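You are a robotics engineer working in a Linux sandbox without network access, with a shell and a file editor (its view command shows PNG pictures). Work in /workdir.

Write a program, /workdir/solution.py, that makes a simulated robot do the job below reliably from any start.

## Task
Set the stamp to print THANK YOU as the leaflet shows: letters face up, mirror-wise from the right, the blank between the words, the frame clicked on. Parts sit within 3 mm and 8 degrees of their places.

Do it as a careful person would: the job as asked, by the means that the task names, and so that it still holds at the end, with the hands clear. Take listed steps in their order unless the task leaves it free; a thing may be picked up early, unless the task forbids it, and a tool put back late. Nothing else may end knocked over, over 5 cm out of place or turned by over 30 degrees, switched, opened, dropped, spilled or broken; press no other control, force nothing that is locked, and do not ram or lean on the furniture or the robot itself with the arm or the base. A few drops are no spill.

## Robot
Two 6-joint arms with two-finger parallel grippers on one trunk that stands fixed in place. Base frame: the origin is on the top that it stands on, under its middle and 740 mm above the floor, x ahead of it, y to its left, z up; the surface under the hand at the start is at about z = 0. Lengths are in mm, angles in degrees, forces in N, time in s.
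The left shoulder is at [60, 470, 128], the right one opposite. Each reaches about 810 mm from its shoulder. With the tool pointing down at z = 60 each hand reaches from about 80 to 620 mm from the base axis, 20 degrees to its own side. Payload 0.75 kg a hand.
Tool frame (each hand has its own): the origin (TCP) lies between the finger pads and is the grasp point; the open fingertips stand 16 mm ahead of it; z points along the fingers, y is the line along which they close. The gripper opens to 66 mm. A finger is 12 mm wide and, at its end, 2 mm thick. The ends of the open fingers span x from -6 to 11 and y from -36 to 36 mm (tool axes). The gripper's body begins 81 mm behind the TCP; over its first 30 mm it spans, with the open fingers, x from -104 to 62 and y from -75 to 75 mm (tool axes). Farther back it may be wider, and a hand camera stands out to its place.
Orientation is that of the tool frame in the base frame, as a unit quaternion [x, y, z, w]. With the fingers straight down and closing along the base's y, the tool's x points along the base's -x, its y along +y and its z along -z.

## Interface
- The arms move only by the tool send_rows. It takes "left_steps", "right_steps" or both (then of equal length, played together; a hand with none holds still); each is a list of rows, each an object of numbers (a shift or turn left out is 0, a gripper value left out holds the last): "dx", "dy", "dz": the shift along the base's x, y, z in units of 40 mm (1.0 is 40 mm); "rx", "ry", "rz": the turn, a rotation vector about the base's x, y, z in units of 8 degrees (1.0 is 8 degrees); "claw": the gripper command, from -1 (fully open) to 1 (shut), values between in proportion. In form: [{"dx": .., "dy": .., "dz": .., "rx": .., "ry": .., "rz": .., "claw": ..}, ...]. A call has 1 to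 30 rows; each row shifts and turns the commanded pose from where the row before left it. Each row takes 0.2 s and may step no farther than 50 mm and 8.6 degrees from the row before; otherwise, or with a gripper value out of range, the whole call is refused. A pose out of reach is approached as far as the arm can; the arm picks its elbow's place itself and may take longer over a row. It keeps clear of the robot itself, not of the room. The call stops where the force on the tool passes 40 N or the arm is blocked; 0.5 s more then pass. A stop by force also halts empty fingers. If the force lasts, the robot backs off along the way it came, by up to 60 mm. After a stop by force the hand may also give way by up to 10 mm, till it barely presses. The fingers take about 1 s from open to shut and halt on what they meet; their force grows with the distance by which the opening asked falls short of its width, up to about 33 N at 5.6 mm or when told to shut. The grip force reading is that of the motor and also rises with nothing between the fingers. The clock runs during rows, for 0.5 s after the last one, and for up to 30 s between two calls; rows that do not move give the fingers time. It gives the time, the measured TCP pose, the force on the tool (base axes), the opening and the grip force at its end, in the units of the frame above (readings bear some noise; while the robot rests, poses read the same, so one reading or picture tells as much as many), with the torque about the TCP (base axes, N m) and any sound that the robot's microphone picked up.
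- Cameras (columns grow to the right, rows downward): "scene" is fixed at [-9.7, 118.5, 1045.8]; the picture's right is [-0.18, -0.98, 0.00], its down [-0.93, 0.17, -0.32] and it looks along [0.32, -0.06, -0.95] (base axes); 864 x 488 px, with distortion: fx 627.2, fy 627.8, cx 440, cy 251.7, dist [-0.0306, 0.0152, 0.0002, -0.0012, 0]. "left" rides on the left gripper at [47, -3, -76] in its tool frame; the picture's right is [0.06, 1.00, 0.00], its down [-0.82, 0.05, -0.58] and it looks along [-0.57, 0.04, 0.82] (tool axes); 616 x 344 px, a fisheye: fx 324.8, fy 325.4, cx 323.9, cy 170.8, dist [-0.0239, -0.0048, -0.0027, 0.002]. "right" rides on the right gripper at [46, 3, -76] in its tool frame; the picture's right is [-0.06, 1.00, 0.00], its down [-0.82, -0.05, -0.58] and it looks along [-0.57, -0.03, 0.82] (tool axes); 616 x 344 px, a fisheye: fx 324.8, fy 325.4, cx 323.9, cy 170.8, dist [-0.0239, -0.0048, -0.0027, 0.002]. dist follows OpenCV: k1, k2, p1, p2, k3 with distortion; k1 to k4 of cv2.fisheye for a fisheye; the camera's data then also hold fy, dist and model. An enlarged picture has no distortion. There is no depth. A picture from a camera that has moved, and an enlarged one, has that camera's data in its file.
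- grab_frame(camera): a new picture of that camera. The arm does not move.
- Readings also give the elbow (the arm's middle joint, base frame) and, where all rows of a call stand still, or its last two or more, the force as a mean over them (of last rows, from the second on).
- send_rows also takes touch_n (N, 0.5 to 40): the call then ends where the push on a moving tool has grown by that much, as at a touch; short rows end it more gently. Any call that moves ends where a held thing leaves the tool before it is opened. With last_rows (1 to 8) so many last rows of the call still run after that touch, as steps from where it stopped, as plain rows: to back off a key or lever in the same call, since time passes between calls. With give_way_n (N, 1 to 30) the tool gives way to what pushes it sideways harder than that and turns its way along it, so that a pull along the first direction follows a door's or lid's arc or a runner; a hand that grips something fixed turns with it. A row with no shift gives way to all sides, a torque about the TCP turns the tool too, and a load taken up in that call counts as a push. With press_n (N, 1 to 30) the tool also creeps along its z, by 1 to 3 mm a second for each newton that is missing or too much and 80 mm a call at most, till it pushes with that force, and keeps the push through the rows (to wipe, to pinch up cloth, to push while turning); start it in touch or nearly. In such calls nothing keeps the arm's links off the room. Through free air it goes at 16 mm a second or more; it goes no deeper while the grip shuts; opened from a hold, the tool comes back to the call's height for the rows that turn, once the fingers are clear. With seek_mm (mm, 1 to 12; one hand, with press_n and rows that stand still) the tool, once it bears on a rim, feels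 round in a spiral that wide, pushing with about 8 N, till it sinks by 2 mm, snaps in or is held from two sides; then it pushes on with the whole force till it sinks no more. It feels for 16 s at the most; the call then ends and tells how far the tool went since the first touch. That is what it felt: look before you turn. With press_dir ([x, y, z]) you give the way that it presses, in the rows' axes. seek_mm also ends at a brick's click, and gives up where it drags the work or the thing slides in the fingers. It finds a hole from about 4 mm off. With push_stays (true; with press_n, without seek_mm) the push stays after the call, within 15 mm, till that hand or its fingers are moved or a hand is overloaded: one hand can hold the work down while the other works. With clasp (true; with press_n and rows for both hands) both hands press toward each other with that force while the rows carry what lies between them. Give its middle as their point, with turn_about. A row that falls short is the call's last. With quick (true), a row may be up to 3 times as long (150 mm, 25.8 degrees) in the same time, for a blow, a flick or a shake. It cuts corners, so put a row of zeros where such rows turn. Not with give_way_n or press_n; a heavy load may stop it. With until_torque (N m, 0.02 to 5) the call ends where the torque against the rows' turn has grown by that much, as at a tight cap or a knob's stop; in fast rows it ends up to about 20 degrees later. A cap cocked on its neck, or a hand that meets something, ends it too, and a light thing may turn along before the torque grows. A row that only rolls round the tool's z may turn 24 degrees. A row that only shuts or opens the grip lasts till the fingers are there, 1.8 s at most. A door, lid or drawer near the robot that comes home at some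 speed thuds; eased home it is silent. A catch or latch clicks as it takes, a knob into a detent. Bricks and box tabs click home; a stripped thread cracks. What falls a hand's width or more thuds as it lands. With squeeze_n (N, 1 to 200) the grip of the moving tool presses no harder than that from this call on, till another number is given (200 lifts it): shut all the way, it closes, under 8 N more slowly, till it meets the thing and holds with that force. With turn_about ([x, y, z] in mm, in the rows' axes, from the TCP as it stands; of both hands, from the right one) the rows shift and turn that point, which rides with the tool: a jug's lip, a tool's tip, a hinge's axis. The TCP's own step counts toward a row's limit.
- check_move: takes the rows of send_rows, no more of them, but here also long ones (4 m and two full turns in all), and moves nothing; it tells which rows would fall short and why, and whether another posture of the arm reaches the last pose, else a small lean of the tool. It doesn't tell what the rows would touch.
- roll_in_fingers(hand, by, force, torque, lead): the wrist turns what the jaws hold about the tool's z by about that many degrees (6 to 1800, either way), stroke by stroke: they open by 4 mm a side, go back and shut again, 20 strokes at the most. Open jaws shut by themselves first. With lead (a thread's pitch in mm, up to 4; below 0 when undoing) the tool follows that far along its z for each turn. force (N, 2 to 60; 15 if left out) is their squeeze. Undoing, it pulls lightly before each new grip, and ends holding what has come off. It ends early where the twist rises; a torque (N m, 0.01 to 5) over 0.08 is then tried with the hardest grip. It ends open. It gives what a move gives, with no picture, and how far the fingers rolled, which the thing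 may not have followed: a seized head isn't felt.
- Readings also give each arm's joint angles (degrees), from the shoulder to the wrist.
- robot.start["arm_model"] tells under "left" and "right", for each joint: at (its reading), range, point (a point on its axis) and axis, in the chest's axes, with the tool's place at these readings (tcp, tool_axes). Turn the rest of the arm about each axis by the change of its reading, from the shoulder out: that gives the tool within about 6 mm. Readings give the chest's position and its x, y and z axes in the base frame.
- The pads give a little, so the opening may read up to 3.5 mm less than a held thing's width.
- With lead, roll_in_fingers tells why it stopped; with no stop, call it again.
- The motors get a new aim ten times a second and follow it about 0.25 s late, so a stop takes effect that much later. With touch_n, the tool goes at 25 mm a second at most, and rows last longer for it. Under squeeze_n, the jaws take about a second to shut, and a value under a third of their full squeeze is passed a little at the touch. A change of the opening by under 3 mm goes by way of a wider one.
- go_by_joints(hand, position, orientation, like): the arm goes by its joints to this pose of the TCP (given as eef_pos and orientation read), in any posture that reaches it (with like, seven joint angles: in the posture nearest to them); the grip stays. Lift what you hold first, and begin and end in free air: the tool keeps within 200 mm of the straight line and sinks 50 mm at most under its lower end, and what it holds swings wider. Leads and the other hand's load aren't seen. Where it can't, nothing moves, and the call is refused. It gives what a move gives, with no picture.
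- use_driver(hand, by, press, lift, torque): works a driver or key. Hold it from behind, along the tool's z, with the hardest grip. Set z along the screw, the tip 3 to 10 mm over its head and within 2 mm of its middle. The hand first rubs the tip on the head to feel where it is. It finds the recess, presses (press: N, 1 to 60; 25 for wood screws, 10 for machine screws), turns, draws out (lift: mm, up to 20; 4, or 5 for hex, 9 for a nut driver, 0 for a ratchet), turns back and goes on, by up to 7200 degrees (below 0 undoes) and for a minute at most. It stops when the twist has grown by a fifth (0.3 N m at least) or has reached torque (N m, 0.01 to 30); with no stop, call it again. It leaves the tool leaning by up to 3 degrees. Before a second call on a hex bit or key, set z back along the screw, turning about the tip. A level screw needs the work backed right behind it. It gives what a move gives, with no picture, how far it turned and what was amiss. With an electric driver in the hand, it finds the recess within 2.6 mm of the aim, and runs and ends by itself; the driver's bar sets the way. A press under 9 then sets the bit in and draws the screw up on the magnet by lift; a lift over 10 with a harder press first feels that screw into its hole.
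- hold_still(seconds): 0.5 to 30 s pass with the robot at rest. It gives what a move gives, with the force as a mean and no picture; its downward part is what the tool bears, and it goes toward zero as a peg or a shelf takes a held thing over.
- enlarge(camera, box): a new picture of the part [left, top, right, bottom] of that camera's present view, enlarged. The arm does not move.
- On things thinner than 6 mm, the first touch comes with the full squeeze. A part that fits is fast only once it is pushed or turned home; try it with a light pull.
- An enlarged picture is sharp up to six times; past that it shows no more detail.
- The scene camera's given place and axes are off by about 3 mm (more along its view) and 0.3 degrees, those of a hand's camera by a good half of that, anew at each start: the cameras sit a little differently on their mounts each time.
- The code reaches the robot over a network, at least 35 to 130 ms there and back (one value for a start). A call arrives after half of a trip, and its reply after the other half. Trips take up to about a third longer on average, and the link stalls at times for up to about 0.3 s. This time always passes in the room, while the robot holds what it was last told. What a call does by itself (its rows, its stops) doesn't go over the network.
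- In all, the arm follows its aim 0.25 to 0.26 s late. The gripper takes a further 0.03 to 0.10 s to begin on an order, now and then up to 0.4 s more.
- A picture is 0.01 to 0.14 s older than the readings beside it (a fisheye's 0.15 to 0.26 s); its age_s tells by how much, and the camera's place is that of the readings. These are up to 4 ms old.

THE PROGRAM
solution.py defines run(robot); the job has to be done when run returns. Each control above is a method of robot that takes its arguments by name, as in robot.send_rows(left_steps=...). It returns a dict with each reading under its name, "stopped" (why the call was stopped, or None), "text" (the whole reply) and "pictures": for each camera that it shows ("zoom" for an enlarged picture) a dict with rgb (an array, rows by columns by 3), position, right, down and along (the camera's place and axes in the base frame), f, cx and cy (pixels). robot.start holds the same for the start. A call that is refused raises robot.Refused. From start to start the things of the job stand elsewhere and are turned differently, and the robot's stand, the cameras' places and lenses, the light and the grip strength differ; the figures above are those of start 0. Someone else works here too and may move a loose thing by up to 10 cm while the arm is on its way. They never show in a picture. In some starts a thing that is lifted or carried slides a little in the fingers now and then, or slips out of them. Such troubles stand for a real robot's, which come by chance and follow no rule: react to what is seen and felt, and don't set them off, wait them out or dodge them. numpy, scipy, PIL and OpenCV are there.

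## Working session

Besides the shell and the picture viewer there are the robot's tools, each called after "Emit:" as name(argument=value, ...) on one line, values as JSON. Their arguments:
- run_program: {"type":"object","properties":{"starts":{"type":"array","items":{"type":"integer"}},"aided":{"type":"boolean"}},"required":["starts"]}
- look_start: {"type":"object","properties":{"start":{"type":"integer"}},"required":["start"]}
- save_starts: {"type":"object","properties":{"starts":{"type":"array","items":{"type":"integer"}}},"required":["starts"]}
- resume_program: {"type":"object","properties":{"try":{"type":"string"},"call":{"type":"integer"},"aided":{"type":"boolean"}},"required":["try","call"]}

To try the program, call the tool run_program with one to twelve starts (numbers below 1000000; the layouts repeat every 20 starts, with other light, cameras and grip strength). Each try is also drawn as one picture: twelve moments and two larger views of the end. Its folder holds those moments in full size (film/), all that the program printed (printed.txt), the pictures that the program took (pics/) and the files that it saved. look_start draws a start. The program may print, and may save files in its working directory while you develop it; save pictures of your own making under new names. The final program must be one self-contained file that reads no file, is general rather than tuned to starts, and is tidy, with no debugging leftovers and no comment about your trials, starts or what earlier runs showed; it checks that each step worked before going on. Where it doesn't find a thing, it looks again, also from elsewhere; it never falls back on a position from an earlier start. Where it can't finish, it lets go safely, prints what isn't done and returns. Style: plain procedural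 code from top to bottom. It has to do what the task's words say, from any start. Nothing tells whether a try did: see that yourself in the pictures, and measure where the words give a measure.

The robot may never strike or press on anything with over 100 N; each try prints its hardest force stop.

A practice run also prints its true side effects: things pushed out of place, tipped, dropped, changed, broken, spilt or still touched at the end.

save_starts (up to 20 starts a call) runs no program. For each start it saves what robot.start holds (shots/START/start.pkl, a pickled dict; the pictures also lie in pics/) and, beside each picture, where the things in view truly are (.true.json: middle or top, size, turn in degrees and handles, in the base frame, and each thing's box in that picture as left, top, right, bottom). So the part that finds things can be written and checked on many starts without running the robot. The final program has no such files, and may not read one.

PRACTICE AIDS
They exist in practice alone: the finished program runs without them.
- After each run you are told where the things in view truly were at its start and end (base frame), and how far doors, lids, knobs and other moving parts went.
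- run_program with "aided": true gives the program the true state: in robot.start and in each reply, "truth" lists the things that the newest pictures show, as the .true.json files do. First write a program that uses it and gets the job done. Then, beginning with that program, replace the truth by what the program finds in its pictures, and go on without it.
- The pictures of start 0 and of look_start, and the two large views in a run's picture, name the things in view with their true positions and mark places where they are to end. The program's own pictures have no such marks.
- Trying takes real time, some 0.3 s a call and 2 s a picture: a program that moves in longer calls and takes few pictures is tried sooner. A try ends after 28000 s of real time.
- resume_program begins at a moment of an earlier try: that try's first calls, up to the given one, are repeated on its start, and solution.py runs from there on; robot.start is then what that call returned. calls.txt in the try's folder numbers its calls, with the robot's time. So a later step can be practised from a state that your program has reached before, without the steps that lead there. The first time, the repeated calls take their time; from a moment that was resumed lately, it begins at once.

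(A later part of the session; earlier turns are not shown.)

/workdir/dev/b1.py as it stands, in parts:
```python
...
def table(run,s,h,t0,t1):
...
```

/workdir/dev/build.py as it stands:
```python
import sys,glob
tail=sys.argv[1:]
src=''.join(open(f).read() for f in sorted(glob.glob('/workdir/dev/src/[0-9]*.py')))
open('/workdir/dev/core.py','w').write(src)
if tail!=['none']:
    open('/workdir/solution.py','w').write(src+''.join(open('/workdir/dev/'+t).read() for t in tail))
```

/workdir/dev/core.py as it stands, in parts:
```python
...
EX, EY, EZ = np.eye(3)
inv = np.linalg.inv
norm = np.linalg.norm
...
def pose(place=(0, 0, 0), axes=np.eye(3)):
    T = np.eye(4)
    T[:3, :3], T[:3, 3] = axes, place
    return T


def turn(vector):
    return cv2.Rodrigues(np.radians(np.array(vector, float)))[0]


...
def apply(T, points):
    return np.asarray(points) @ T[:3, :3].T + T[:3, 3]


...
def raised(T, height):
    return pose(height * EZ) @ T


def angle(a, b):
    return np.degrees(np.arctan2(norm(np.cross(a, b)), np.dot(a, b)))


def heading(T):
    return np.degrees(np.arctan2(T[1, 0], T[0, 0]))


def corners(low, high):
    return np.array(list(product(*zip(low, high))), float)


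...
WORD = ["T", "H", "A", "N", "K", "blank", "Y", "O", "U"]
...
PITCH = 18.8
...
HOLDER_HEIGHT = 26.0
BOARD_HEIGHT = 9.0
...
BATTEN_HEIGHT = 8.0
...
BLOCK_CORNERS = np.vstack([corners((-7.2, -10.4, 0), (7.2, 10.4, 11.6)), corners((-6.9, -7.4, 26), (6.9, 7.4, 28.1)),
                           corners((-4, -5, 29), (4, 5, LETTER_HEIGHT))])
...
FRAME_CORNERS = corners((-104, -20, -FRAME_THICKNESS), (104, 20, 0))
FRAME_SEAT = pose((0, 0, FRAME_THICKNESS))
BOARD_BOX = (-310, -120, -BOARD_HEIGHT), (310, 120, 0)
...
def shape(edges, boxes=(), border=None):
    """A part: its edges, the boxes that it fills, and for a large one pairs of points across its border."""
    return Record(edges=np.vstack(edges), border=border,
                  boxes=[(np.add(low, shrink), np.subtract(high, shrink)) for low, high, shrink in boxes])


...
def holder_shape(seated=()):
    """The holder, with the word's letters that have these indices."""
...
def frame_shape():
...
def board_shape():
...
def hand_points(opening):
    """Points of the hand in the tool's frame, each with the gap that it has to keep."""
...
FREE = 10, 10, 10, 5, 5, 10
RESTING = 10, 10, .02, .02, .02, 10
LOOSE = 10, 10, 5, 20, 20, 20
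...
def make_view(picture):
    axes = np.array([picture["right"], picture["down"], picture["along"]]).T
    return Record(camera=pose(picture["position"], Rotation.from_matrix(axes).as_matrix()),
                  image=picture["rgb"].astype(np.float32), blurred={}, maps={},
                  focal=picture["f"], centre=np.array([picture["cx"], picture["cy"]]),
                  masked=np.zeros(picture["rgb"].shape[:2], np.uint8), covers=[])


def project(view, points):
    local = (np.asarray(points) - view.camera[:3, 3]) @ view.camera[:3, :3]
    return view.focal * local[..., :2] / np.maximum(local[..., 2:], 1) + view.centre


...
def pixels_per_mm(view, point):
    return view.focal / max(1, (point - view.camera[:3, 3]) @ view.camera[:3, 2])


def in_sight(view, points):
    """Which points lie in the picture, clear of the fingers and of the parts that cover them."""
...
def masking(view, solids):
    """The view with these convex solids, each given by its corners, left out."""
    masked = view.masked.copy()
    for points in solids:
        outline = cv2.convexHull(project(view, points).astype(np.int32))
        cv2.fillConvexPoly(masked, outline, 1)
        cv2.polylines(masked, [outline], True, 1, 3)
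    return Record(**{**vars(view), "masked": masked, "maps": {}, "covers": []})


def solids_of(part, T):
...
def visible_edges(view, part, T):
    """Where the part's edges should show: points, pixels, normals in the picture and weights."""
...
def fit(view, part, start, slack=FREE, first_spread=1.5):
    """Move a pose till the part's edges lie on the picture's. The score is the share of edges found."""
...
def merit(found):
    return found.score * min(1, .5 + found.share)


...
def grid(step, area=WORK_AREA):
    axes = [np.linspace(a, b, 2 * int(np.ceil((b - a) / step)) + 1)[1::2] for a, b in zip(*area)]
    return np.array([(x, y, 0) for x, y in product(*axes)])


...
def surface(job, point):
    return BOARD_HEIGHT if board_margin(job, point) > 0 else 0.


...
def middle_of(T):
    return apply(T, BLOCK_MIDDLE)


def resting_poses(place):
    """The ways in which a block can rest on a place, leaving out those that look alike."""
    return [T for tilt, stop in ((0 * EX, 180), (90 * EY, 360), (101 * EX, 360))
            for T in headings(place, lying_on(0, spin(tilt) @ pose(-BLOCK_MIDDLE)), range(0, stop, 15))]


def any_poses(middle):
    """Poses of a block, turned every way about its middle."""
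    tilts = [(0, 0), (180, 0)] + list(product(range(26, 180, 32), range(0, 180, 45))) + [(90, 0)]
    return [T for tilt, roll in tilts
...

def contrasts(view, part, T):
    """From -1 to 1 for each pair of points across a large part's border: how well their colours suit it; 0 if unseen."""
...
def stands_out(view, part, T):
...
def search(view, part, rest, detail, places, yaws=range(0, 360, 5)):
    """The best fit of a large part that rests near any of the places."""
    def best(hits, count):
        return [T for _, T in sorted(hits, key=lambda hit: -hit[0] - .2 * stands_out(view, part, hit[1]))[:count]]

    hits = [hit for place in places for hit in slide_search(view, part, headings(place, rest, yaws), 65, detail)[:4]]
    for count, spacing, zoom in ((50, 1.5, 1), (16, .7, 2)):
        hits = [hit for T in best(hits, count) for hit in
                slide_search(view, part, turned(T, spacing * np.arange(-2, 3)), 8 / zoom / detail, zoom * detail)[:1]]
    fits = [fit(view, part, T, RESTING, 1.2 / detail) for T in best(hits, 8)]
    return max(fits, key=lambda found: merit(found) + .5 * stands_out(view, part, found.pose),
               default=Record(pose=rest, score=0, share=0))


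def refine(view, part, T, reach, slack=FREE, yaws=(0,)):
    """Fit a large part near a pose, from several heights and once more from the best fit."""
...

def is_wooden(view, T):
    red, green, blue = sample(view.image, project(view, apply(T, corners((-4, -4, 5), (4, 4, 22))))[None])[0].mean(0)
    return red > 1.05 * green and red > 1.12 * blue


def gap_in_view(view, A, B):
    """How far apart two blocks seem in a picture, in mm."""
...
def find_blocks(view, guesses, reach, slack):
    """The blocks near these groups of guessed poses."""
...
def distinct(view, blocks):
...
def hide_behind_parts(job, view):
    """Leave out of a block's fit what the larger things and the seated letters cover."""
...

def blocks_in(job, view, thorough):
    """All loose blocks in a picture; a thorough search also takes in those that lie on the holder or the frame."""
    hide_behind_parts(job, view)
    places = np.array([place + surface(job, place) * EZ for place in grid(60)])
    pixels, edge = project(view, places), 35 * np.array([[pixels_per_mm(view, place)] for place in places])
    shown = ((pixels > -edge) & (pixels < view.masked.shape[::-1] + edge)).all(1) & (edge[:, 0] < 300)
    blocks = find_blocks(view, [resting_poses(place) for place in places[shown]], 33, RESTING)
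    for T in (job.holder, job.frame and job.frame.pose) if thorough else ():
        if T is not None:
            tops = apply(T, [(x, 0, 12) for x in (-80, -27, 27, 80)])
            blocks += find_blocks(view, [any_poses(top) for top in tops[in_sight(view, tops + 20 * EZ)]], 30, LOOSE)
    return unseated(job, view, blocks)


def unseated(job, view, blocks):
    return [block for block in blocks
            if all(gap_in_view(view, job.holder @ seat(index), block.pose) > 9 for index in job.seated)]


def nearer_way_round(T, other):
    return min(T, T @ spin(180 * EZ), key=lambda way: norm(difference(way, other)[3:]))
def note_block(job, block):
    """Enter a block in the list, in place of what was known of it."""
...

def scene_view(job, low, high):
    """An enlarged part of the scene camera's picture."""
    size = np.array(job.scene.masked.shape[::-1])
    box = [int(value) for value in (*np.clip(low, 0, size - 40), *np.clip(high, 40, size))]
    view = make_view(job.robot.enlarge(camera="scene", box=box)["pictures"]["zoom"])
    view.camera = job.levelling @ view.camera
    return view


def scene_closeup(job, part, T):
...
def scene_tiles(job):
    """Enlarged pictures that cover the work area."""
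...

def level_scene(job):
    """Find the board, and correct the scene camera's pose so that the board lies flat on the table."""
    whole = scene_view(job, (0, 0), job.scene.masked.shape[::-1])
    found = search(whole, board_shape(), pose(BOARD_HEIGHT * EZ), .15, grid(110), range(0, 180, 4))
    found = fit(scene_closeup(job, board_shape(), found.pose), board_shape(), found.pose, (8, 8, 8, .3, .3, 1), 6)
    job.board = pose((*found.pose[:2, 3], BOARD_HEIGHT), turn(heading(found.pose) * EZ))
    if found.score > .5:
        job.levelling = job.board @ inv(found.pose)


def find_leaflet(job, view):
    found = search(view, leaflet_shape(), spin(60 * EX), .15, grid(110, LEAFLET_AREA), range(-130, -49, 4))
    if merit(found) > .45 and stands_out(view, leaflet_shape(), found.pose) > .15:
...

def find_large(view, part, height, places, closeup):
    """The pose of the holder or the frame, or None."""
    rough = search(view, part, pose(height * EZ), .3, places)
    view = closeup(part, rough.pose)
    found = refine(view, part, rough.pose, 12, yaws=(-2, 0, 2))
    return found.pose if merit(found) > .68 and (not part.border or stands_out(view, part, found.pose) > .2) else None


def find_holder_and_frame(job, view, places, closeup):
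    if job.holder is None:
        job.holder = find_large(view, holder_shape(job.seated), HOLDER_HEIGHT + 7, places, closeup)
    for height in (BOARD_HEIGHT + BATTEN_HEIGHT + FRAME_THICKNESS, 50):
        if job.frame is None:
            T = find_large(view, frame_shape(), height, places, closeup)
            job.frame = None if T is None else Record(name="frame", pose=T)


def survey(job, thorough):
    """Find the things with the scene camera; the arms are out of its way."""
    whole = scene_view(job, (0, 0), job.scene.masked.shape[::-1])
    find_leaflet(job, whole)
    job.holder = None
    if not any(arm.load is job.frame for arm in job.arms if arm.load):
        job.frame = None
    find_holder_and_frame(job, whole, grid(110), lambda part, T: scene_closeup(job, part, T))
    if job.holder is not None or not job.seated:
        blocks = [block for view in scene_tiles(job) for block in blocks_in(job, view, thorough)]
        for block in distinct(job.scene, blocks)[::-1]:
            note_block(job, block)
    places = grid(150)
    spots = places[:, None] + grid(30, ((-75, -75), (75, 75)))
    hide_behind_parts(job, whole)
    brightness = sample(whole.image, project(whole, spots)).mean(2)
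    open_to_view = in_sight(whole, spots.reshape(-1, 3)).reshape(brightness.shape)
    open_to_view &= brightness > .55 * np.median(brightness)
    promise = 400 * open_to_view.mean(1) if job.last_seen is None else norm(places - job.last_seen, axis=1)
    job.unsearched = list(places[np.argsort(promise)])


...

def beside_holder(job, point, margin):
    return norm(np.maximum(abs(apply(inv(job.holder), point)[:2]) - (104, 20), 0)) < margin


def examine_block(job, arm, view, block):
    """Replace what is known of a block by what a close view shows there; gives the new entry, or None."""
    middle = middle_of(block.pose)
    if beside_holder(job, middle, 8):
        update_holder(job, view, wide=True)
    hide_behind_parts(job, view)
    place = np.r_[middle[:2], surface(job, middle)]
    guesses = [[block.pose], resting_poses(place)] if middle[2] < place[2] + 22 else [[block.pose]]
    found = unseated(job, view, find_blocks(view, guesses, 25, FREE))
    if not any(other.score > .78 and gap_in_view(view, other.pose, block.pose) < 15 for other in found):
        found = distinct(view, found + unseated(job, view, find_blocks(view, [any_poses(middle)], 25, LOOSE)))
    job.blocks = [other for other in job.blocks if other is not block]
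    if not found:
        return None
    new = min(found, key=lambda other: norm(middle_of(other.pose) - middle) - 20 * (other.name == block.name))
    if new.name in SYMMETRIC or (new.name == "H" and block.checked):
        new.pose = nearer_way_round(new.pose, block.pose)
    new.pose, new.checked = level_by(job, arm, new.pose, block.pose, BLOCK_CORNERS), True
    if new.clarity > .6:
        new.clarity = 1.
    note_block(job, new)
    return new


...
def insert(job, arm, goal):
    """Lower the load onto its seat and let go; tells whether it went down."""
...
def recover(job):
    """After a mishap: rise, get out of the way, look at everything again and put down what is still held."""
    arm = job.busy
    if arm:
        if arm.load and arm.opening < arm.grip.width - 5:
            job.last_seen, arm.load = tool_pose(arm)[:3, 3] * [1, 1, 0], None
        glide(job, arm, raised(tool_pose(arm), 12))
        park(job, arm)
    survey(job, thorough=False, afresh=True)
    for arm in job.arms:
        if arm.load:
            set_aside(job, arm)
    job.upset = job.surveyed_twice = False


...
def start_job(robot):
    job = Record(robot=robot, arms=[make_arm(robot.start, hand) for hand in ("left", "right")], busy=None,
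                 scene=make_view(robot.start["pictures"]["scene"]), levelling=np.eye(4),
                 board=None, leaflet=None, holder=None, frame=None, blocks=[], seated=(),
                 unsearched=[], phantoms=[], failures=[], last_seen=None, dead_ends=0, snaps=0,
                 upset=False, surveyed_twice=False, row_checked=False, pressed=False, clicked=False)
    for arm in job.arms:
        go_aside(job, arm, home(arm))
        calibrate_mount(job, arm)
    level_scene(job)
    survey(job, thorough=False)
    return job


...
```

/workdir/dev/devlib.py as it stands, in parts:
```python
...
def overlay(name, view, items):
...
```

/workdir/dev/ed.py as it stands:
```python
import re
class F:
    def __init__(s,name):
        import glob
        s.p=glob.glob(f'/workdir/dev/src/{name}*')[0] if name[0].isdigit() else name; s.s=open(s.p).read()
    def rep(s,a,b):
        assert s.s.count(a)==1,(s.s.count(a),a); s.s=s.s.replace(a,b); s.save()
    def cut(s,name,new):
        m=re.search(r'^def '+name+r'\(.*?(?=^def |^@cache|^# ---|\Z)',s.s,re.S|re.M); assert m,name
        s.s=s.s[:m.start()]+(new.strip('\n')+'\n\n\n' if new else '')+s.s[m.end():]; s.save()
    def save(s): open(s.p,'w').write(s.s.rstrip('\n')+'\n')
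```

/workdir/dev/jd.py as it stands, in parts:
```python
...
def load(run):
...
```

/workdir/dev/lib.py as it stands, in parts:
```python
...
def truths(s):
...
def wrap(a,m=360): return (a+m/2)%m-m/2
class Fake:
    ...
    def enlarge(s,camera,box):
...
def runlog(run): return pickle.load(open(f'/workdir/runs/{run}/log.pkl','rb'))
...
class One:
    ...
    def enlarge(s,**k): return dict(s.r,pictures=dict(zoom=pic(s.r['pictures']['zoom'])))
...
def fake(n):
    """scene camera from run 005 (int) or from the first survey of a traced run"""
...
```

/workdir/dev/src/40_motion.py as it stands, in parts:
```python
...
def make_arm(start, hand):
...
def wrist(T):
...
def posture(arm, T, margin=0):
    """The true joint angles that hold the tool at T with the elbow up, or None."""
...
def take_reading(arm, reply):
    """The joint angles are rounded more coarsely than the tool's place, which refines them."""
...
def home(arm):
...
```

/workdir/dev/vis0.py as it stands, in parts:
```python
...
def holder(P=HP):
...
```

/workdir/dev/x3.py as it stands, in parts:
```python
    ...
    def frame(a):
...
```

```bash
cd /workdir; cat > dev/i2.py <<'EOF'
from lib import *
np.set_printoptions(precision=2,suppress=True,linewidth=200)
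r=fake('010_start6'); job=Record(robot=r,scene=make_view(r.start['pictures']['scene']),levelling=np.eye(4))
whole = scene_view(job, (0, 0), job.scene.masked.shape[::-1])
found = search(whole, board_shape(), pose(BOARD_HEIGHT * EZ), .15, grid(110), range(0, 180, 4))
T=pose((340,-25,9),turn(90*EZ)); g=fit(whole,board_shape(),T,RESTING,8)
print(found.pose[:3,3],found.score,found.share,stands_out(whole,board_shape(),found.pose),'|',g.pose[:3,3],g.score,stands_out(whole,board_shape(),g.pose))
v=scene_closeup(job,board_shape(),found.pose); im=v.image.astype(np.uint8).copy()
for TT,c in((found.pose,(255,0,0)),(g.pose,(0,255,0))):
    for u in visible_edges(v,board_shape(),TT)[1]: cv2.circle(im,tuple(u.astype(int).tolist()),1,c,-1)
cv2.imwrite('/workdir/v/a.png',im[:,:,::-1])
EOF
python dev/i2.py
```

```text
[338.93  29.89   9.  ] 0.45081388610196865 1.0 0.7397225130615348 | [339.23 -26.53   9.  ] 0.507904553639587 0.6388366150109855
```

View /workdir/v/a.png

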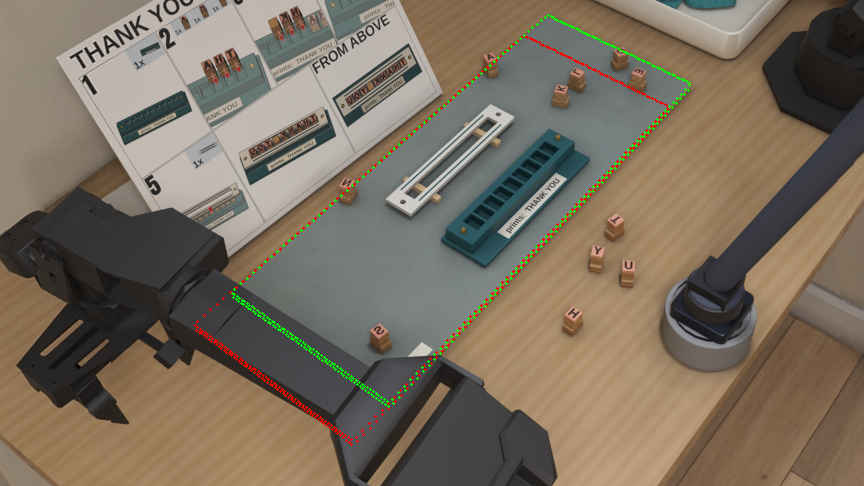

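```bash
cd /workdir; python - <<'EOF'
import sys; sys.path.insert(0,'dev')
from ed import F
f=F('40')
f.cut('forward','''
def joint_lines(arm, joints):
    """The tool's pose at these joint angles, a point on each joint's axis, and the axes."""
    T, points, axes = np.eye(4), [], []
    for point, axis, change in zip(arm.points, arm.axes, joints - arm.at):
        points.append(apply(T, point))
        axes.append(T[:3, :3] @ axis)
        rotation = turn(axis * change)
        T = T @ pose(point - rotation @ point, rotation)
    return T @ arm.tool, np.array(points), np.array(axes)


def forward(arm, joints):
    """The tool's pose at these joint angles, and its change per degree of each joint."""
    T, points, axes = joint_lines(arm, joints)
    return T, np.c_[np.radians(np.cross(axes, T[:3, 3] - points)), axes].T


def arm_solids(arm):
    """Convex solids that enclose the arm's foot, links and hand."""
    T, points, _ = joint_lines(arm, arm.joints)
    ball = corners((-1, -1, -1), (1, 1, 1)) / 3 ** .5
    ball = np.vstack([ball, np.eye(3), -np.eye(3)])
    stations = (points[1] * [1, 1, .2], 95), (points[1], 70), (points[2], 62), (wrist(T), 52)
    balls, hand = [middle + radius * ball for middle, radius in stations], apply(T, hand_points(66)[:, :3])
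    return [np.vstack(pair) for pair in zip(balls, balls[1:] + [hand])]
''')
f=F('50')
f.cut('scene_view','''
def scene_view(job, low, high):
    """An enlarged part of the scene camera's picture, with the arms masked."""
    size = np.array(job.scene.masked.shape[::-1])
    box = [int(value) for value in (*np.clip(low, 0, size - 40), *np.clip(high, 40, size))]
    view = make_view(job.robot.enlarge(camera="scene", box=box)["pictures"]["zoom"])
    view.camera = job.levelling @ view.camera
    return masking(view, [solid for arm in job.arms for solid in arm_solids(arm)])
''')
f=F('30')
f.rep('''    for points in solids:
        outline = cv2.convexHull(project(view, points).astype(np.int32))
        cv2.fillConvexPoly(masked, outline, 1)
        cv2.polylines(masked, [outline], True, 1, 3)
''','''    for points in solids:
        ahead = apply(inv(view.camera), points)[:, 2] > 20
        if ahead.any():
            outline = cv2.convexHull(project(view, points[ahead]).astype(np.int32))
            cv2.fillConvexPoly(masked, outline, 1)
            cv2.polylines(masked, [outline], True, 1, 3)
''')
EOF
python dev/build.py none
cat >> dev/lib.py <<'EOF'
def fake_job(n):
    r=fake(n); arms=[make_arm(r.start,h) for h in('left','right')]
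    for a in arms:
        if isinstance(n,int): take_reading(a,[e[-1] for e in pickle.load(open(f'/workdir/runs/005_start{n}/log.pkl','rb'))[2] if isinstance(e[-1],dict) and 'left_joint angles' in e[-1]][PARK])
        else: take_reading(a,runlog(n)[1][3][2] if 'left_eef_pos' in runlog(n)[1][3][2] else runlog(n)[1][2][2])
    return Record(robot=r,arms=arms,scene=make_view(r.start['pictures']['scene']),levelling=np.eye(4),board=None,leaflet=None,holder=None,frame=None,blocks=[],seated=(),unsearched=[],phantoms=[],failures=[],last_seen=None,busy=None)
EOF
python - <<'EOF'
import pickle
t,am,log=pickle.load(open('/workdir/runs/005_start3/log.pkl','rb'))
for e in log[:6]: print([ (list(x.keys())[:30] if isinstance(x,dict) else x) for x in e][:4] if e[0]!='pic' else e[:3])
EOF
sed -n 1,30p dev/x1.py | cut -c1-160
```

```text
['travel', 'left', array([280., 490., 260.]), array([[-1.00000000e+00,  3.05586123e-16,  1.75575940e-16],
       [ 3.05586123e-16,  1.00000000e+00,  2.74427137e-17],
       [-1.75575940e-16,  2.74427137e-17, -1.00000000e+00]])]
['travel', 'right', array([ 280., -490.,  260.]), array([[-1.00000000e+00, -2.08513591e-16, -2.07274858e-17],
       [-2.08513591e-16,  1.00000000e+00, -3.64514920e-17],
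       [ 2.07274858e-17, -3.64514920e-17, -1.00000000e+00]])]
('pic', 'scene', 'full')
('pic', 'scene', 'tile')
('pic', 'scene', 'tile')
('pic', 'scene', 'tile')
def grip(flip,pitch):
    return pose((0,0,21),turn(EZ*flip)@turn(EY*pitch)@DOWN)@pose((-2.5,0,-10.5))
def travel(job,arm,goal,z=120,**kw):
    now=tool_pose(arm); q=arm.joints+arm.bias; path=[]
    if now[2,3]<z-10:
        path=line(arm,raised(now,z-now[2,3]),30); q=path[-1]
    top=raised(goal,max(0,z-goal[2,3])); q1=posture(arm,top,0)
    if q1 is None: q1=posture(arm,goal,0)
    path+=sweep(arm,q,q1)+sweep(arm,q1,posture(arm,goal,0))
    return follow(job,arm,path,**kw)
def park(job,arm): travel(job,arm,pose((260,360*arm.side,200),DOWN))
def run(robot):
    robot=Recorder(robot)
    job=Record(robot=robot,trace=[],arms={h:make_arm(robot.start,h) for h in('left','right')})
    try: work(job)
    except Exception: traceback.print_exc()
    pickle.dump((robot.log,job.trace),open('log.pkl','wb'))
def work(job):
    robot=job.robot
    for a in job.arms.values(): park(job,a)
    truth={t['name']:t for t in robot.start['truth']}
    truth.update({t['name']:t for t in robot.grab_frame(camera='scene')['truth']})
    holder=truth_pose(truth['letter holder']); last=None; seated=[]; count=0
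    for i,L in enumerate(WORD):
        t=truth['blank spacer block' if L=='blank' else f'letter {L.lower()} block']
        if t['tilt']: continue
        B=truth_pose(t); opts=[]
        for arm,flip,pitch in product(job.arms.values(),(0,180),(0,-15,15)):
            G=grip(flip,pitch); Ts=[B@G,raised(B@G,60),holder@seat(i)@G,raised(holder@seat(i)@G,60)]
            if any(posture(arm,T,12) is None for T in Ts): continue
```

```bash
cd /workdir; python - <<'EOF'
s=open('dev/lib.py').read()
i=s.index('    for a in arms:\n        if isinstance(n,int): take_reading'); j=s.index('    return Record(robot=r,arms=arms')
s=s[:i]+'    for a in arms: a.joints=posture(a,raised(home(a),6))\n'+s[j:]
open('dev/lib.py','w').write(s)
EOF
cat > dev/i2.py <<'EOF'
from lib import *
np.set_printoptions(precision=1,suppress=True,linewidth=200)
ims=[]
for n in (1,3,18,'010_start6'):
    job=fake_job(n); level_scene(job); print(n,job.board[:3,3],heading(job.board))
    v=scene_view(job,(0,0),job.scene.masked.shape[::-1]); overlay('/workdir/v/s%d'%len(ims),v,[(board_shape(),job.board)]); ims.append(0)
EOF
grep -A8 "^def overlay" dev/devlib.py | head -12; python dev/i2.py; ls v/s?*
```

```text
def overlay(name, view, items):
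    im=view.image.astype(np.uint8).copy()
    im[cv2.morphologyEx(view.masked,cv2.MORPH_GRADIENT,np.ones((2,2),np.uint8))>0]=(255,255,0)
    for part,T in items:
        P,px,n,w=visible_edges(view,part,T)
        for u in px[in_sight(view,P)]: cv2.circle(im,(int(u[0]*16),int(u[1]*16)),14,(0,255,0),-1,cv2.LINE_AA,4)
    cv2.imwrite(name+'.jpg',im[:,:,::-1])
def truth_pose(t):
    n=t['name']; T=pose(t['centre'],turn(EZ*t['yaw']))
1 [332.3 -20.8   9. ] 89.93645566338304
3 [ 351.2 -245.     9. ] 90.58162801872605
18 [345.5 -24.2   9. ] 90.17937939508025
010_start6 [339.9 -27.8   9. ] 90.30266047850368
v/s0.jpg
v/s1.jpg
v/s2.jpg
v/s3.jpg
v/sc.png
v/side.png
v/side2.png
```

```bash
cd /workdir; python dev/sheet.py a 2 700 v/s0.jpg v/s1.jpg v/s2.jpg v/s3.jpg; cat dev/sheet.py
```

```text
import sys,cv2,numpy as np
out,cols,size=sys.argv[1],int(sys.argv[2]),int(sys.argv[3])
ims=[]
for f in sys.argv[4:]:
    im=cv2.imread(f); im=cv2.resize(im,(size,int(size*im.shape[0]/im.shape[1])),interpolation=cv2.INTER_AREA)
    cv2.putText(im,f.split('/')[-1][:-4],(4,14),0,.5,(255,255,0),1); ims.append(im)
h=max(i.shape[0] for i in ims); ims=[np.pad(i,((0,h-i.shape[0]),(0,0),(0,0))) for i in ims]
while len(ims)%cols: ims.append(ims[0]*0)
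cv2.imwrite('/workdir/v/'+out+'.png',np.vstack([np.hstack(ims[i:i+cols]) for i in range(0,len(ims),cols)]))
```

View /workdir/v/a.png

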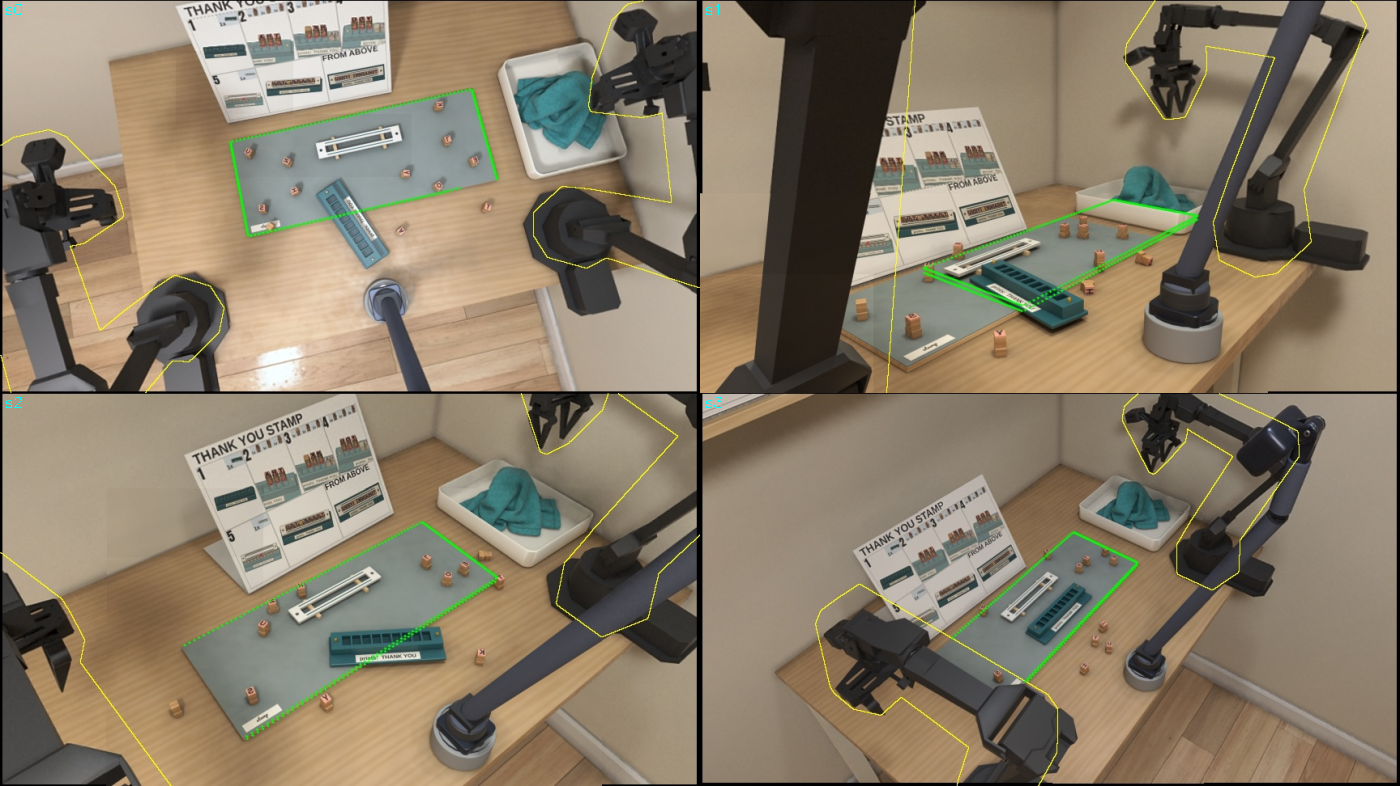

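```bash
cd /workdir; python - <<'EOF'
import sys; sys.path.insert(0,'dev')
from ed import F
f=F('40')
f.cut('arm_solids','''
def arm_solids(arm):
    """Convex solids that enclose the arm's foot, links and hand."""
    T, points, _ = joint_lines(arm, arm.joints)
    ball = np.vstack([corners((-1, -1, -1), (1, 1, 1)) / np.sqrt(3), np.eye(3), -np.eye(3)])
    foot, shoulder, elbow = points[1] * [1, 1, 0], points[1], points[2]
    links = (foot, shoulder, 65), (shoulder, elbow, 38), (elbow, (2 * elbow + wrist(T)) / 3, 58), (elbow, wrist(T), 38)
    hand = np.vstack([apply(T, hand_points(66)[:, :3]), wrist(T) + 45 * ball])
    return [np.vstack([a + radius * ball, b + radius * ball]) for a, b, radius in links] + [hand]
''')
f=F('50')
f.rep('''               default=Record(pose=rest, score=0, share=0))
''','''               default=Record(pose=rest, score=0, share=0, evidence=0))
''')
f.rep('''def is_wooden(''','''def true_ends(view, part, found, slack=FREE):
    """The holder also fits when it is slid along by whole pockets; its ends and letters tell where it truly is."""
    def support(rival):
        return rival.evidence + 4 * np.maximum(contrasts(view, part, rival.pose), 0).sum()

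    rivals = [fit(view, part, found.pose @ pose(count * PITCH * EX), (2, 2, 2, 1, 1, 1), .8) for count in range(-4, 5)]
    best = max(rivals, key=support)
    return found if best is rivals[4] else fit(view, part, best.pose, slack)


def is_wooden(''')
f.cut('level_scene','''
def level_scene(job):
    """Find the board, and correct the scene camera's pose so that the board lies flat on the table."""
    whole, part = scene_view(job, (0, 0), job.scene.masked.shape[::-1]), board_shape()
    T = search(whole, part, pose(BOARD_HEIGHT * EZ), .15, grid(110), range(0, 180, 4)).pose
    T = max((T @ pose(x * EX) for x in sorted(range(-300, 301, 5), key=abs)), key=lambda T: stands_out(whole, part, T))
    view = scene_closeup(job, part, T)
    found = fit(view, part, fit(view, part, T, RESTING, 8).pose, (8, 8, 8, .3, .3, 1), 6)
    job.board = pose((*found.pose[:2, 3], BOARD_HEIGHT), turn(heading(found.pose) * EZ))
    if found.score > .5:
        job.levelling = job.board @ inv(found.pose)
''')
f.cut('find_large','''
def settled(job, view, T, underside):
    """The pose, moved along the line of sight till the part rests on the ground or the battens, if they are near."""
    points, ray = apply(T, underside), T[:3, 3] - view.camera[:3, 3]
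    gap = min(z - surface(job, np.array([x, y, z])) for x, y, z in points)
    on_battens = (abs(abs(apply(inv(job.board), T[:3, 3])[:2]) - (0, 45)) < (40, 30)).all()
    if on_battens and underside is FRAME_CORNERS:
        gap -= BATTEN_HEIGHT
    return pose(-gap * ray / ray[2]) @ T if abs(gap) < 10 else T


def find_large(view, part, heights, places, closeup, known=None):
    """The holder or the frame, looked for first where it was: its pose, or None."""
    for height in [None] * (known is not None) + heights:
        rough = known if height is None else search(view, part, pose(height * EZ), .3, places).pose
        close = closeup(part, rough)
        found = true_ends(close, part, refine(close, part, rough, 12, yaws=(-2, 0, 2)))
        if merit(found) > .68 and stands_out(close, part, found.pose) > .15:
            return found.pose
    return None
''')
f.cut('find_holder_and_frame','''
def find_holder_and_frame(job, view, places, closeup):
    """Look for whichever of the two is missing."""
    if job.holder is None:
        T = find_large(view, holder_shape(job.seated), [HOLDER_HEIGHT + 7], places, closeup, job.last_holder)
        job.holder = None if T is None else settled(job, view, T, HOLDER_UNDERSIDE)
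    if job.frame is None:
        T = find_large(view, frame_shape(), [20, 50], places, closeup, job.last_frame)
        job.frame = None if T is None else Record(name="frame", pose=settled(job, view, T, FRAME_CORNERS))
''')
f.cut('survey','''
def survey(job, thorough):
    """Find the things with the scene camera, and list the places to look at with the hands, the likeliest first."""
    whole = scene_view(job, (0, 0), job.scene.masked.shape[::-1])
    if job.leaflet is None:
        find_leaflet(job, whole)
    find_holder_and_frame(job, whole, grid(110), lambda part, T: scene_closeup(job, part, T))
    if len(job.seated) < len(WORD) and (job.holder is not None or not job.seated):
        blocks = [block for view in scene_tiles(job) for block in blocks_in(job, view, thorough)]
        for block in distinct(job.scene, blocks)[::-1]:
            if block.clarity > .8 or all(gap_in_view(whole, block.pose, T) > 8 for T in job.phantoms):
                note_block(job, block)
    places = grid(150)
    spots = places[:, None] + grid(30, ((-75, -75), (75, 75)))
    hide_behind_parts(job, whole)
    open_to_view = in_sight(whole, spots.reshape(-1, 3)).reshape(spots.shape[:2])
    promise = 400 * open_to_view.mean(1) if job.last_seen is None else norm(places - job.last_seen, axis=1)
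    job.unsearched = list(places[np.argsort(promise)])
''')
f=F('20')
f.rep('''FRAME_SEAT =''','''HOLDER_UNDERSIDE = np.array(list(product(range(-105, 106, 15), (-40, 24), [-HOLDER_HEIGHT])), float)
FRAME_SEAT =''')
f=F('70')
f.rep('''    survey(job, thorough=False, afresh=True)
''','''    if job.holder is not None:
        job.last_holder, job.holder = job.holder, None
    if job.frame is not None and all(arm.load is not job.frame for arm in job.arms):
        job.last_frame, job.frame = job.frame.pose, None
    survey(job, thorough=False)
''')
f.rep("last_seen=None, dead_ends=0, snaps=0,","last_seen=None, last_holder=None, last_frame=None,\n                 dead_ends=0, snaps=0,")
EOF
sed -i 's/last_seen=None,busy=None/last_seen=None,busy=None,last_holder=None,last_frame=None/' dev/lib.py
python dev/build.py none
cat > dev/i3.py <<'EOF'
from lib import *
import core
np.set_printoptions(precision=1,suppress=True,linewidth=200)
so=core.stands_out; last=[]
tf=core.true_ends
def te(view,part,f,*a):
    r=tf(view,part,f,*a); last.append('%.2f/%.2f'%(merit(r),so(view,part,r.pose))); return r
core.true_ends=te
for n in sys.argv[1:]:
    n=int(n) if n.isdigit() else n
    job=fake_job(n); t=time.time(); level_scene(job); tr=job.robot.truths; last.clear()
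    survey(job,False); off=job.board[:3,3]-tr['stamp project board']['centre']
    H=tr['letter holder']; Fr=tr['retaining frame']
    h=None if job.holder is None else (apply(job.holder,(0,-8,-10))-H['centre']-off,round(wrap(heading(job.holder)-H['yaw']),1),H['tilt'],round(angle(job.holder[:3,2],EZ),1))
    fr=None if job.frame is None else apply(job.frame.pose,(0,0,-3))-Fr['centre']-off
    out=[]; left={k:v for k,v in tr.items() if 'block' in k}
    for b in job.blocks:
        k=min(left,key=lambda k:norm(middle_of(b.pose)-left[k]['centre']-off),default=None); d=99 if k is None else norm(middle_of(b.pose)-left[k]['centre']-off)
        nm=k and ('blank' if 'blank' in k else k[7].upper())
        if d>15: out.append(f'FALSE {b.name} {middle_of(b.pose).round()} s{b.score:.2f} c{b.clarity:.1f}')
        else:
            tl=left.pop(k)['tilt']
            if b.name!=nm or b.clarity<.8 or d>5: out.append(f'{nm}:{b.name} c{b.clarity:.1f} d{d:.0f} t{tl}')
    print(n,'off',off,'holder',h,'frame',fr,last,'leaf',job.leaflet is not None,'\n    ',out,'MISSING',[k[:9] for k in left],'%.0fs'%(time.time()-t))
EOF
(python dev/i3.py 1 3 7 11 > /tmp/a.txt &  python dev/i3.py 14 18 010_start0 010_start6; wait; cat /tmp/a.txt) 2>&1 | sed 's/array//g; s/np.float64//g'
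```

```text
14 off [-0.9  1.5  0. ] holder (([-0.3,  0.2,  0.8]), (-0.4), 0, (0.4)) frame [-0.4 -0.2  1.5] ['0.92/0.77', '0.95/1.00'] leaf True 
     ['H:None c0.0 d2 t90', 'blank:blank c0.6 d2 t0'] MISSING [] 100s
18 off [5.4 1.  0. ] holder (([-0.5,  0.9,  0.2]), (-0.3), 0, (0.1)) frame [-0.8  1.4  0.9] ['0.91/1.00', '0.93/1.00'] leaf True 
     ['blank:blank c0.6 d3 t0', 'A:None c0.0 d14 t90', 'T:T c0.9 d12 t0', 'N:N c1.0 d13 t0'] MISSING [] 97s
010_start0 off [0.6 0.1 0. ] holder (([ 0.1, -0.4,  0.4]), (0.1), 0, (0.7)) frame [-1.   0.7  2.7] ['0.92/0.81', '0.93/1.00'] leaf True 
     ['Y:None c0.0 d0 t90', 'blank:blank c0.7 d1 t0'] MISSING [] 96s
010_start6 off [-0.1 -2.7  0. ] holder (([-0. ,  0.8,  0.3]), (0.3), 0, (0.4)) frame [-0.5  1.9  1.1] ['0.94/0.70', '0.96/1.00'] leaf True 
     ['K:K c0.7 d2 t0'] MISSING ['blank spa', 'letter s '] 122s
1 off [-7.7  4.2  0. ] holder (([-0.1,  0.3,  0.5]), (0.4), 4, (4.0)) frame [-0.3 -0.1  1.4] ['0.92/0.76', '0.94/1.00'] leaf True 
     ['blank:blank c0.7 d8 t0'] MISSING [] 113s
3 off [ 6.3 -8.9  0. ] holder (([-1.7,  3.6,  0.2]), (-0.3), 0, (0.1)) frame [-1.7  5.3  1. ] ['0.91/0.62', '0.82/1.00'] leaf True 
     ['T:None c0.0 d2 t0', 'FALSE None [399. 227.  19.] s0.81 c0.0', 'L:None c0.0 d2 t0', 'E:None c0.0 d1 t0', 'O:O c0.5 d1 t100', 'A:None c0.0 d2 t0', 'N:N c0.3 d6 t0', 'K:K c0.4 d5 t0', 'U:U c0.4 d2 t0', 'S:S c0.6 d6 t0', 'Y:Y c0.9 d6 t0'] MISSING ['blank spa'] 104s
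7 off [4.3 4.2 0. ] holder (([-0.5, -0.3,  0.6]), (0.3), 4, (4.1)) frame [-0.4  0.1  1.3] ['0.93/1.00', '0.94/0.99'] leaf True 
     ['U:None c0.0 d0 t100', 'blank:None c0.0 d1 t102'] MISSING [] 108s
11 off [-1.1  2.9  0. ] holder (([-0.2, -0.1,  0.4]), (-0.1), 0, (0.2)) frame [-0.8  1.2  2.5] ['0.90/0.99', '0.93/1.00'] leaf True 
     ['FALSE None [384. -76.  19.] s0.70 c0.0', 'FALSE None [384.  63.  16.] s0.90 c0.0', 'O:None c0.0 d1 t90', 'blank:None c0.0 d2 t90', 'T:T c1.0 d11 t0'] MISSING [] 95s
```

```bash
cd /workdir; export OMP_NUM_THREADS=1 OPENBLAS_NUM_THREADS=1; cd dev; python -m cProfile -s tottime i3.py 11 2>&1 | sed 's/array//g; s/np.float64//g' | head -24 | cut -c1-200; python - <<'EOF'
from lib import *
for k,t in truths(11).items(): print(k,t['centre'],t['tilt'],t['yaw'])
EOF
```

```text
11 off [-1.1  2.9  0. ] holder (([-0.2, -0.1,  0.4]), (-0.1), 0, (0.2)) frame [-0.8  1.2  2.5] ['0.90/0.99', '0.93/1.00'] leaf True 
     ['FALSE None [384. -76.  19.] s0.70 c0.0', 'FALSE None [384.  63.  16.] s0.90 c0.0', 'O:None c0.0 d1 t90', 'blank:None c0.0 d2 t90', 'T:T c1.0 d11 t0'] MISSING [] 44s
         13442242 function calls (13414993 primitive calls) in 44.362 seconds

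   Ordered by: internal time

   ncalls  tottime  percall  cumtime  percall filename:lineno(function)
      683    6.054    0.009   29.916    0.044 core.py:442(slide_search)
   563258    4.663    0.000    4.663    0.000 {method 'reduce' of 'numpy.ufunc' objects}
    29599    3.654    0.000   16.215    0.001 core.py:349(visible_edges)
    26016    2.315    0.000    2.769    0.000 numeric.py:1002(tensordot)
   143455    2.232    0.000    2.261    0.000 core.py:300(project)
    39622    2.012    0.000    4.677    0.000 core.py:340(hidden)
     3740    1.823    0.000    1.823    0.000 {matchTemplate}
      683    1.034    0.002    1.685    0.002 core.py:426(edge_maps)
    55458    1.001    0.000    1.337    0.000 _index_tricks_impl.py:344(__getitem__)
     3581    0.886    0.000    2.332    0.001 core.py:377(nearest_edges)
       14    0.839    0.060    1.430    0.102 lib.py:22(enlarge)
   161756    0.809    0.000    0.835    0.000 core.py:35(apply)
    33201    0.781    0.000    2.607    0.000 numeric.py:1556(cross)
    51128    0.748    0.000    1.456    0.000 _linalg.py:557(inv)
   110268    0.683    0.000    1.565    0.000 _linalg.py:2623(norm)
      513    0.650    0.001    7.825    0.015 core.py:400(fit)
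   199889    0.630    0.000    0.941    0.000 numeric.py:1420(normalize_axis_tuple)
letter holder [283.0, -10.0, 25.0] 0 -90.0
letter t block [451.0, 118.0, 24.0] 0 -12.0
letter h block [426.0, 288.0, 24.0] 0 -62.0
letter a block [135.0, 10.0, 15.0] 0 73.0
letter n block [393.0, 254.0, 24.0] 0 89.0
letter k block [115.0, -203.0, 15.0] 0 65.0
blank spacer block [199.0, 123.0, 7.0] 90 115.0
letter y block [244.0, -147.0, 24.0] 0 177.0
letter o block [190.0, 36.0, 7.0] 90 162.0
letter u block [432.0, 230.0, 24.0] 0 -176.0
retaining frame [386.0, -11.0, 20.0] 0 -90.0
stamp project board [341.0, -10.0, 9.0] 0 -90.0
letter s block [279.0, 250.0, 24.0] 0 -99.0
letter l block [340.0, -220.0, 24.0] 0 94.0
stamp leaflet [588.0, -73.0, 133.0] 0 -91.0
letter e block [274.0, -270.0, 24.0] 0 -84.0
```

```bash
cd /workdir; export OMP_NUM_THREADS=1 OPENBLAS_NUM_THREADS=1; python - <<'EOF'
import sys; sys.path.insert(0,'dev')
from ed import F
f=F('50')
f.rep('''    found = fit(view, part, fit(view, part, T, RESTING, 8).pose, (8, 8, 8, .3, .3, 1), 6)
''','''    starts = [T @ pose((x, y, 0)) for x, y in product((-12, 0, 12), (-5, 0, 5))]
    found = max((fit(view, part, start, (8, 8, 8, .3, .3, 1), 5) for start in starts), key=merit)
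''')
f.cut('blocks_in','''
def blocks_in(job, view, thorough):
    """All loose blocks in a picture; a thorough search also takes in those that lie on the holder or the frame."""
    hide_behind_parts(job, view)
    places = np.array([place + surface(job, place) * EZ for place in grid(60)])
    pixels, edge = project(view, places), 35 * np.array([[pixels_per_mm(view, place)] for place in places])
    shown = ((pixels > -edge) & (pixels < view.masked.shape[::-1] + edge)).all(1) & (edge[:, 0] < 300)
    blocks = find_blocks(view, [resting_poses(place) for place in places[shown]], 33, RESTING)
    for block in blocks:
        middle = middle_of(block.pose)
        gap = apply(block.pose, BLOCK_CORNERS)[:, 2].min() - surface(job, middle)
        block.pose = along_sight(view, middle, -gap) @ block.pose
    for T in (job.holder, job.frame and job.frame.pose):
        if T is not None:
            blocks = [block for block in blocks if beside(T, middle_of(block.pose)) > 2]
            tops = apply(T, [(x, 0, 12) for x in (-80, -27, 27, 80)])
            tops = tops[in_sight(view, tops + 20 * EZ) & thorough]
            blocks += find_blocks(view, [any_poses(top) for top in tops], 30, LOOSE)
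    return unseated(job, view, blocks)
''')
f.rep('''def blocks_in(''','''def along_sight(view, point, rise):
    """The shift along the line of sight by which a point rises so much."""
    ray = point - view.camera[:3, 3]
    return pose(rise * ray / ray[2])


def beside(T, point):
    """How far a point lies beside the holder's body or the frame, at this pose."""
    return norm(np.maximum(abs(apply(inv(T), point)[:2]) - (104, 20), 0))


def blocks_in(''')
f.cut('settled','''
def settled(job, view, T, underside):
    """The pose, moved along the line of sight till the part rests on the ground or the battens, if they are near."""
    gap = min(point[2] - surface(job, point) for point in apply(T, underside))
    on_battens = (abs(abs(apply(inv(job.board), T[:3, 3])[:2]) - (0, 45)) < (40, 30)).all()
    if on_battens and underside is FRAME_CORNERS:
        gap -= BATTEN_HEIGHT
    return along_sight(view, T[:3, 3], -gap) @ T if abs(gap) < 10 else T
''')
f=F('70'); f.cut('beside_holder',''); f.rep('if beside_holder(job, middle, 8):','if beside(job.holder, middle) < 8:')
EOF
python dev/build.py none; cd dev; cat > i4.py <<'EOF'
from lib import *
np.set_printoptions(precision=1,suppress=True,linewidth=200)
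for n in (1,3,7,11,14,18,'010_start0','010_start6'):
    job=fake_job(n); level_scene(job); print(n,job.board[:3,3]-job.robot.truths['stamp project board']['centre'],round(heading(job.board),1),end=' | ')
EOF
python i4.py; echo; python g9.py examine_block 010_start0 010_start6 | cut -c1-170 > /tmp/a.txt & python g9.py examine_block 010_start1 010_start3| cut -c1-170 >/tmp/b.txt; wait; cat /tmp/a.txt /tmp/b.txt | wc -l;  cat /tmp/a.txt /tmp/b.txt | grep -v -E "s(0.8[5-9]|0.9|1.0)[0-9]* c1.0 sh[01].[0-9] \([a-z] +d=[0-5] tilt [0-9]+\)$"
```

```text
1 [-10.    2.8   0. ] 90.0 | 3 [-2.5  3.   0. ] 90.6 | 7 [4.3 4.2 0. ] 90.0 | 11 [-1.1  2.9  0. ] 89.9 | 14 [-0.9  1.5  0. ] 89.7 | 18 [5.  1.6 0. ] 90.1 | 010_start0 [0.6 0.1 0. ] 90.2 | 010_start6 [-0.  -2.8  0. ] 90.3 | 
71
start0 51 H 1s H [184  33   9] up1.0 s0.95 c1.0 sh1.0 (h  d=6 tilt 0)
start0 65 A 1s A [434 -12  20] up1.0 s0.87 c0.5 sh1.0 (a  d=5 tilt 0)
start0 97 A 0s A [179 107  10] up1.0 s0.95 c1.0 sh1.0 (a  d=6 tilt 0)
start0 144 N 0s N [318  82  19] up1.0 s1.04 c1.0 sh1.0 (n  d=6 tilt 0)
start0 183 blank 0s blank [283  17  21] up1.0 s0.87 c1.0 sh1.0 (pa d=3 tilt 0)
start0 190 blank 0s blank [281  16  21] up1.0 s0.86 c1.0 sh1.0 (pa d=2 tilt 0)
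start0 205 None 1s None [484 -86   4] up-0.0 s0.80 c0.0 sh1.0 (y  d=4 tilt 90)
start0 221 None 1s 
start0 224 None 0s None [486 -86   7] up0.0 s0.82 c0.0 sh1.0 (y  d=4 tilt 90)
start0 231 None 0s None [482 -85   5] up0.0 s0.83 c0.0 sh1.0 (y  d=3 tilt 90)
start0 238 None 0s None [482 -88   4] up0.0 s0.82 c0.0 sh1.0 (y  d=3 tilt 90)
start0 245 None 0s None [481 -88   4] up0.0 s0.82 c0.0 sh1.0 (y  d=3 tilt 90)
start0 255 Y 0s Y [ 138 -211    6] up-0.0 s0.79 c0.2 sh1.0 (y  d=5 tilt 90)
start0 257 Y 0s Y [ 140 -210    6] up-0.1 s0.74 c0.2 sh1.0 (y  d=4 tilt 90)
start0 267 Y 1s Y [ 139 -204    9] up1.0 s0.94 c1.0 sh1.0 (y  d=7 tilt 0)
start0 379 U 1s U [232 192  21] up1.0 s1.00 c1.0 sh1.0 (u  d=6 tilt 0)
start6 96 N 1s N [453  91  24] up1.0 s1.01 c1.0 sh1.0 (n  d=6 tilt 0)
start6 145 None 0s 
start6 147 L 0s T [ 343 -235   21] up1.0 s0.80 c0.2 sh1.0 (l  d=5 tilt 0)
start6 149 None 0s 
start6 153 None 0s 
start6 156 None 1s 
start6 158 L 0s L [384 -87  39] up1.0 s0.77 c0.2 sh1.0 (h  d=86 tilt 0)
start6 163 None 0s 
start6 165 None 0s 
start6 169 None 1s 
start6 172 None 0s 
start1 28 T 1s T [ 155 -285   10] up1.0 s1.07 c1.0 sh1.0 (t  d=7 tilt 0)
start1 61 A 0s A [143 -69  13] up1.0 s0.98 c1.0 sh1.0 (a  d=8 tilt 0)
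start1 83 N 1s N [366 156  20] up1.0 s1.02 c1.0 sh1.0 (n  d=9 tilt 0)
start1 100 K 1s K [ 426 -234   19] up1.0 s1.02 c1.0 sh1.0 (k  d=8 tilt 0)
start1 116 blank 1s blank [223 231  18] up1.0 s0.86 c1.0 sh1.0 (pa d=8 tilt 0)
start1 138 Y 1s Y [ 270 -115   20] up1.0 s1.04 c1.0 sh1.0 (y  d=12 tilt 0)
start1 154 O 1s O [ 226 -181   20] up1.0 s1.02 c1.0 sh1.0 (o  d=9 tilt 0)
start3 22 T 0s T [ 380 -289   24] up1.0 s0.99 c1.0 sh1.0 (t  d=9 tilt 0)
start3 24 T 0s T [ 379 -294   20] up1.0 s0.97 c1.0 sh1.0 (t  d=6 tilt 0)
start3 40 None 0s None [193 -52   7] up-0.2 s0.73 c0.0 sh1.0 (h  d=2 tilt 90)
start3 53 None 0s 
start3 78 None 0s None [193 -54   8] up-0.0 s0.75 c0.0 sh1.0 (h  d=2 tilt 90)
start3 82 None 0s 
start3 84 E 0s E [ 277 -294   21] up1.0 s0.99 c1.0 sh1.0 (e  d=6 tilt 0)
start3 86 L 1s L [ 343 -243   21] up1.0 s0.97 c1.0 sh1.0 (l  d=6 tilt 0) | A [ 376 -223   21] up1.0 s0.96 c1.0 sh1.0 (a  d=6 tilt 0)
start3 88 A 0s A [ 377 -225   18] up1.0 s0.99 c1.0 sh1.0 (a  d=6 tilt 0)
start3 91 blank 0s blank [376 243  20] up1.0 s0.78 c1.0 sh1.0 (pa d=5 tilt 0)
start3 98 K 1s K [447   3  20] up1.0 s0.95 c1.0 sh1.0 (k  d=9 tilt 0)
start3 100 O 0s O [ 181 -214   11] up-0.2 s0.78 c0.9 sh1.0 (o  d=4 tilt 100)
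start3 102 None 1s 
start3 108 None 0s None [184 -55   4] up0.0 s0.79 c0.0 sh1.0 (h  d=8 tilt 90)
start3 122 H 0s None [191 -56   6] up-0.0 s0.72 c0.0 sh1.0 (h  d=3 tilt 90)
start3 125 H 0s H [190 -55   4] up0.0 s0.86 c0.7 sh1.0 (h  d=4 tilt 90)
start3 127 H 0s H [191 -56   5] up0.0 s0.83 c0.6 sh1.0 (h  d=3 tilt 90)
start3 137 H 0s H [320 141  19] up1.0 s1.02 c1.0 sh1.0 (h  d=6 tilt 0)
```

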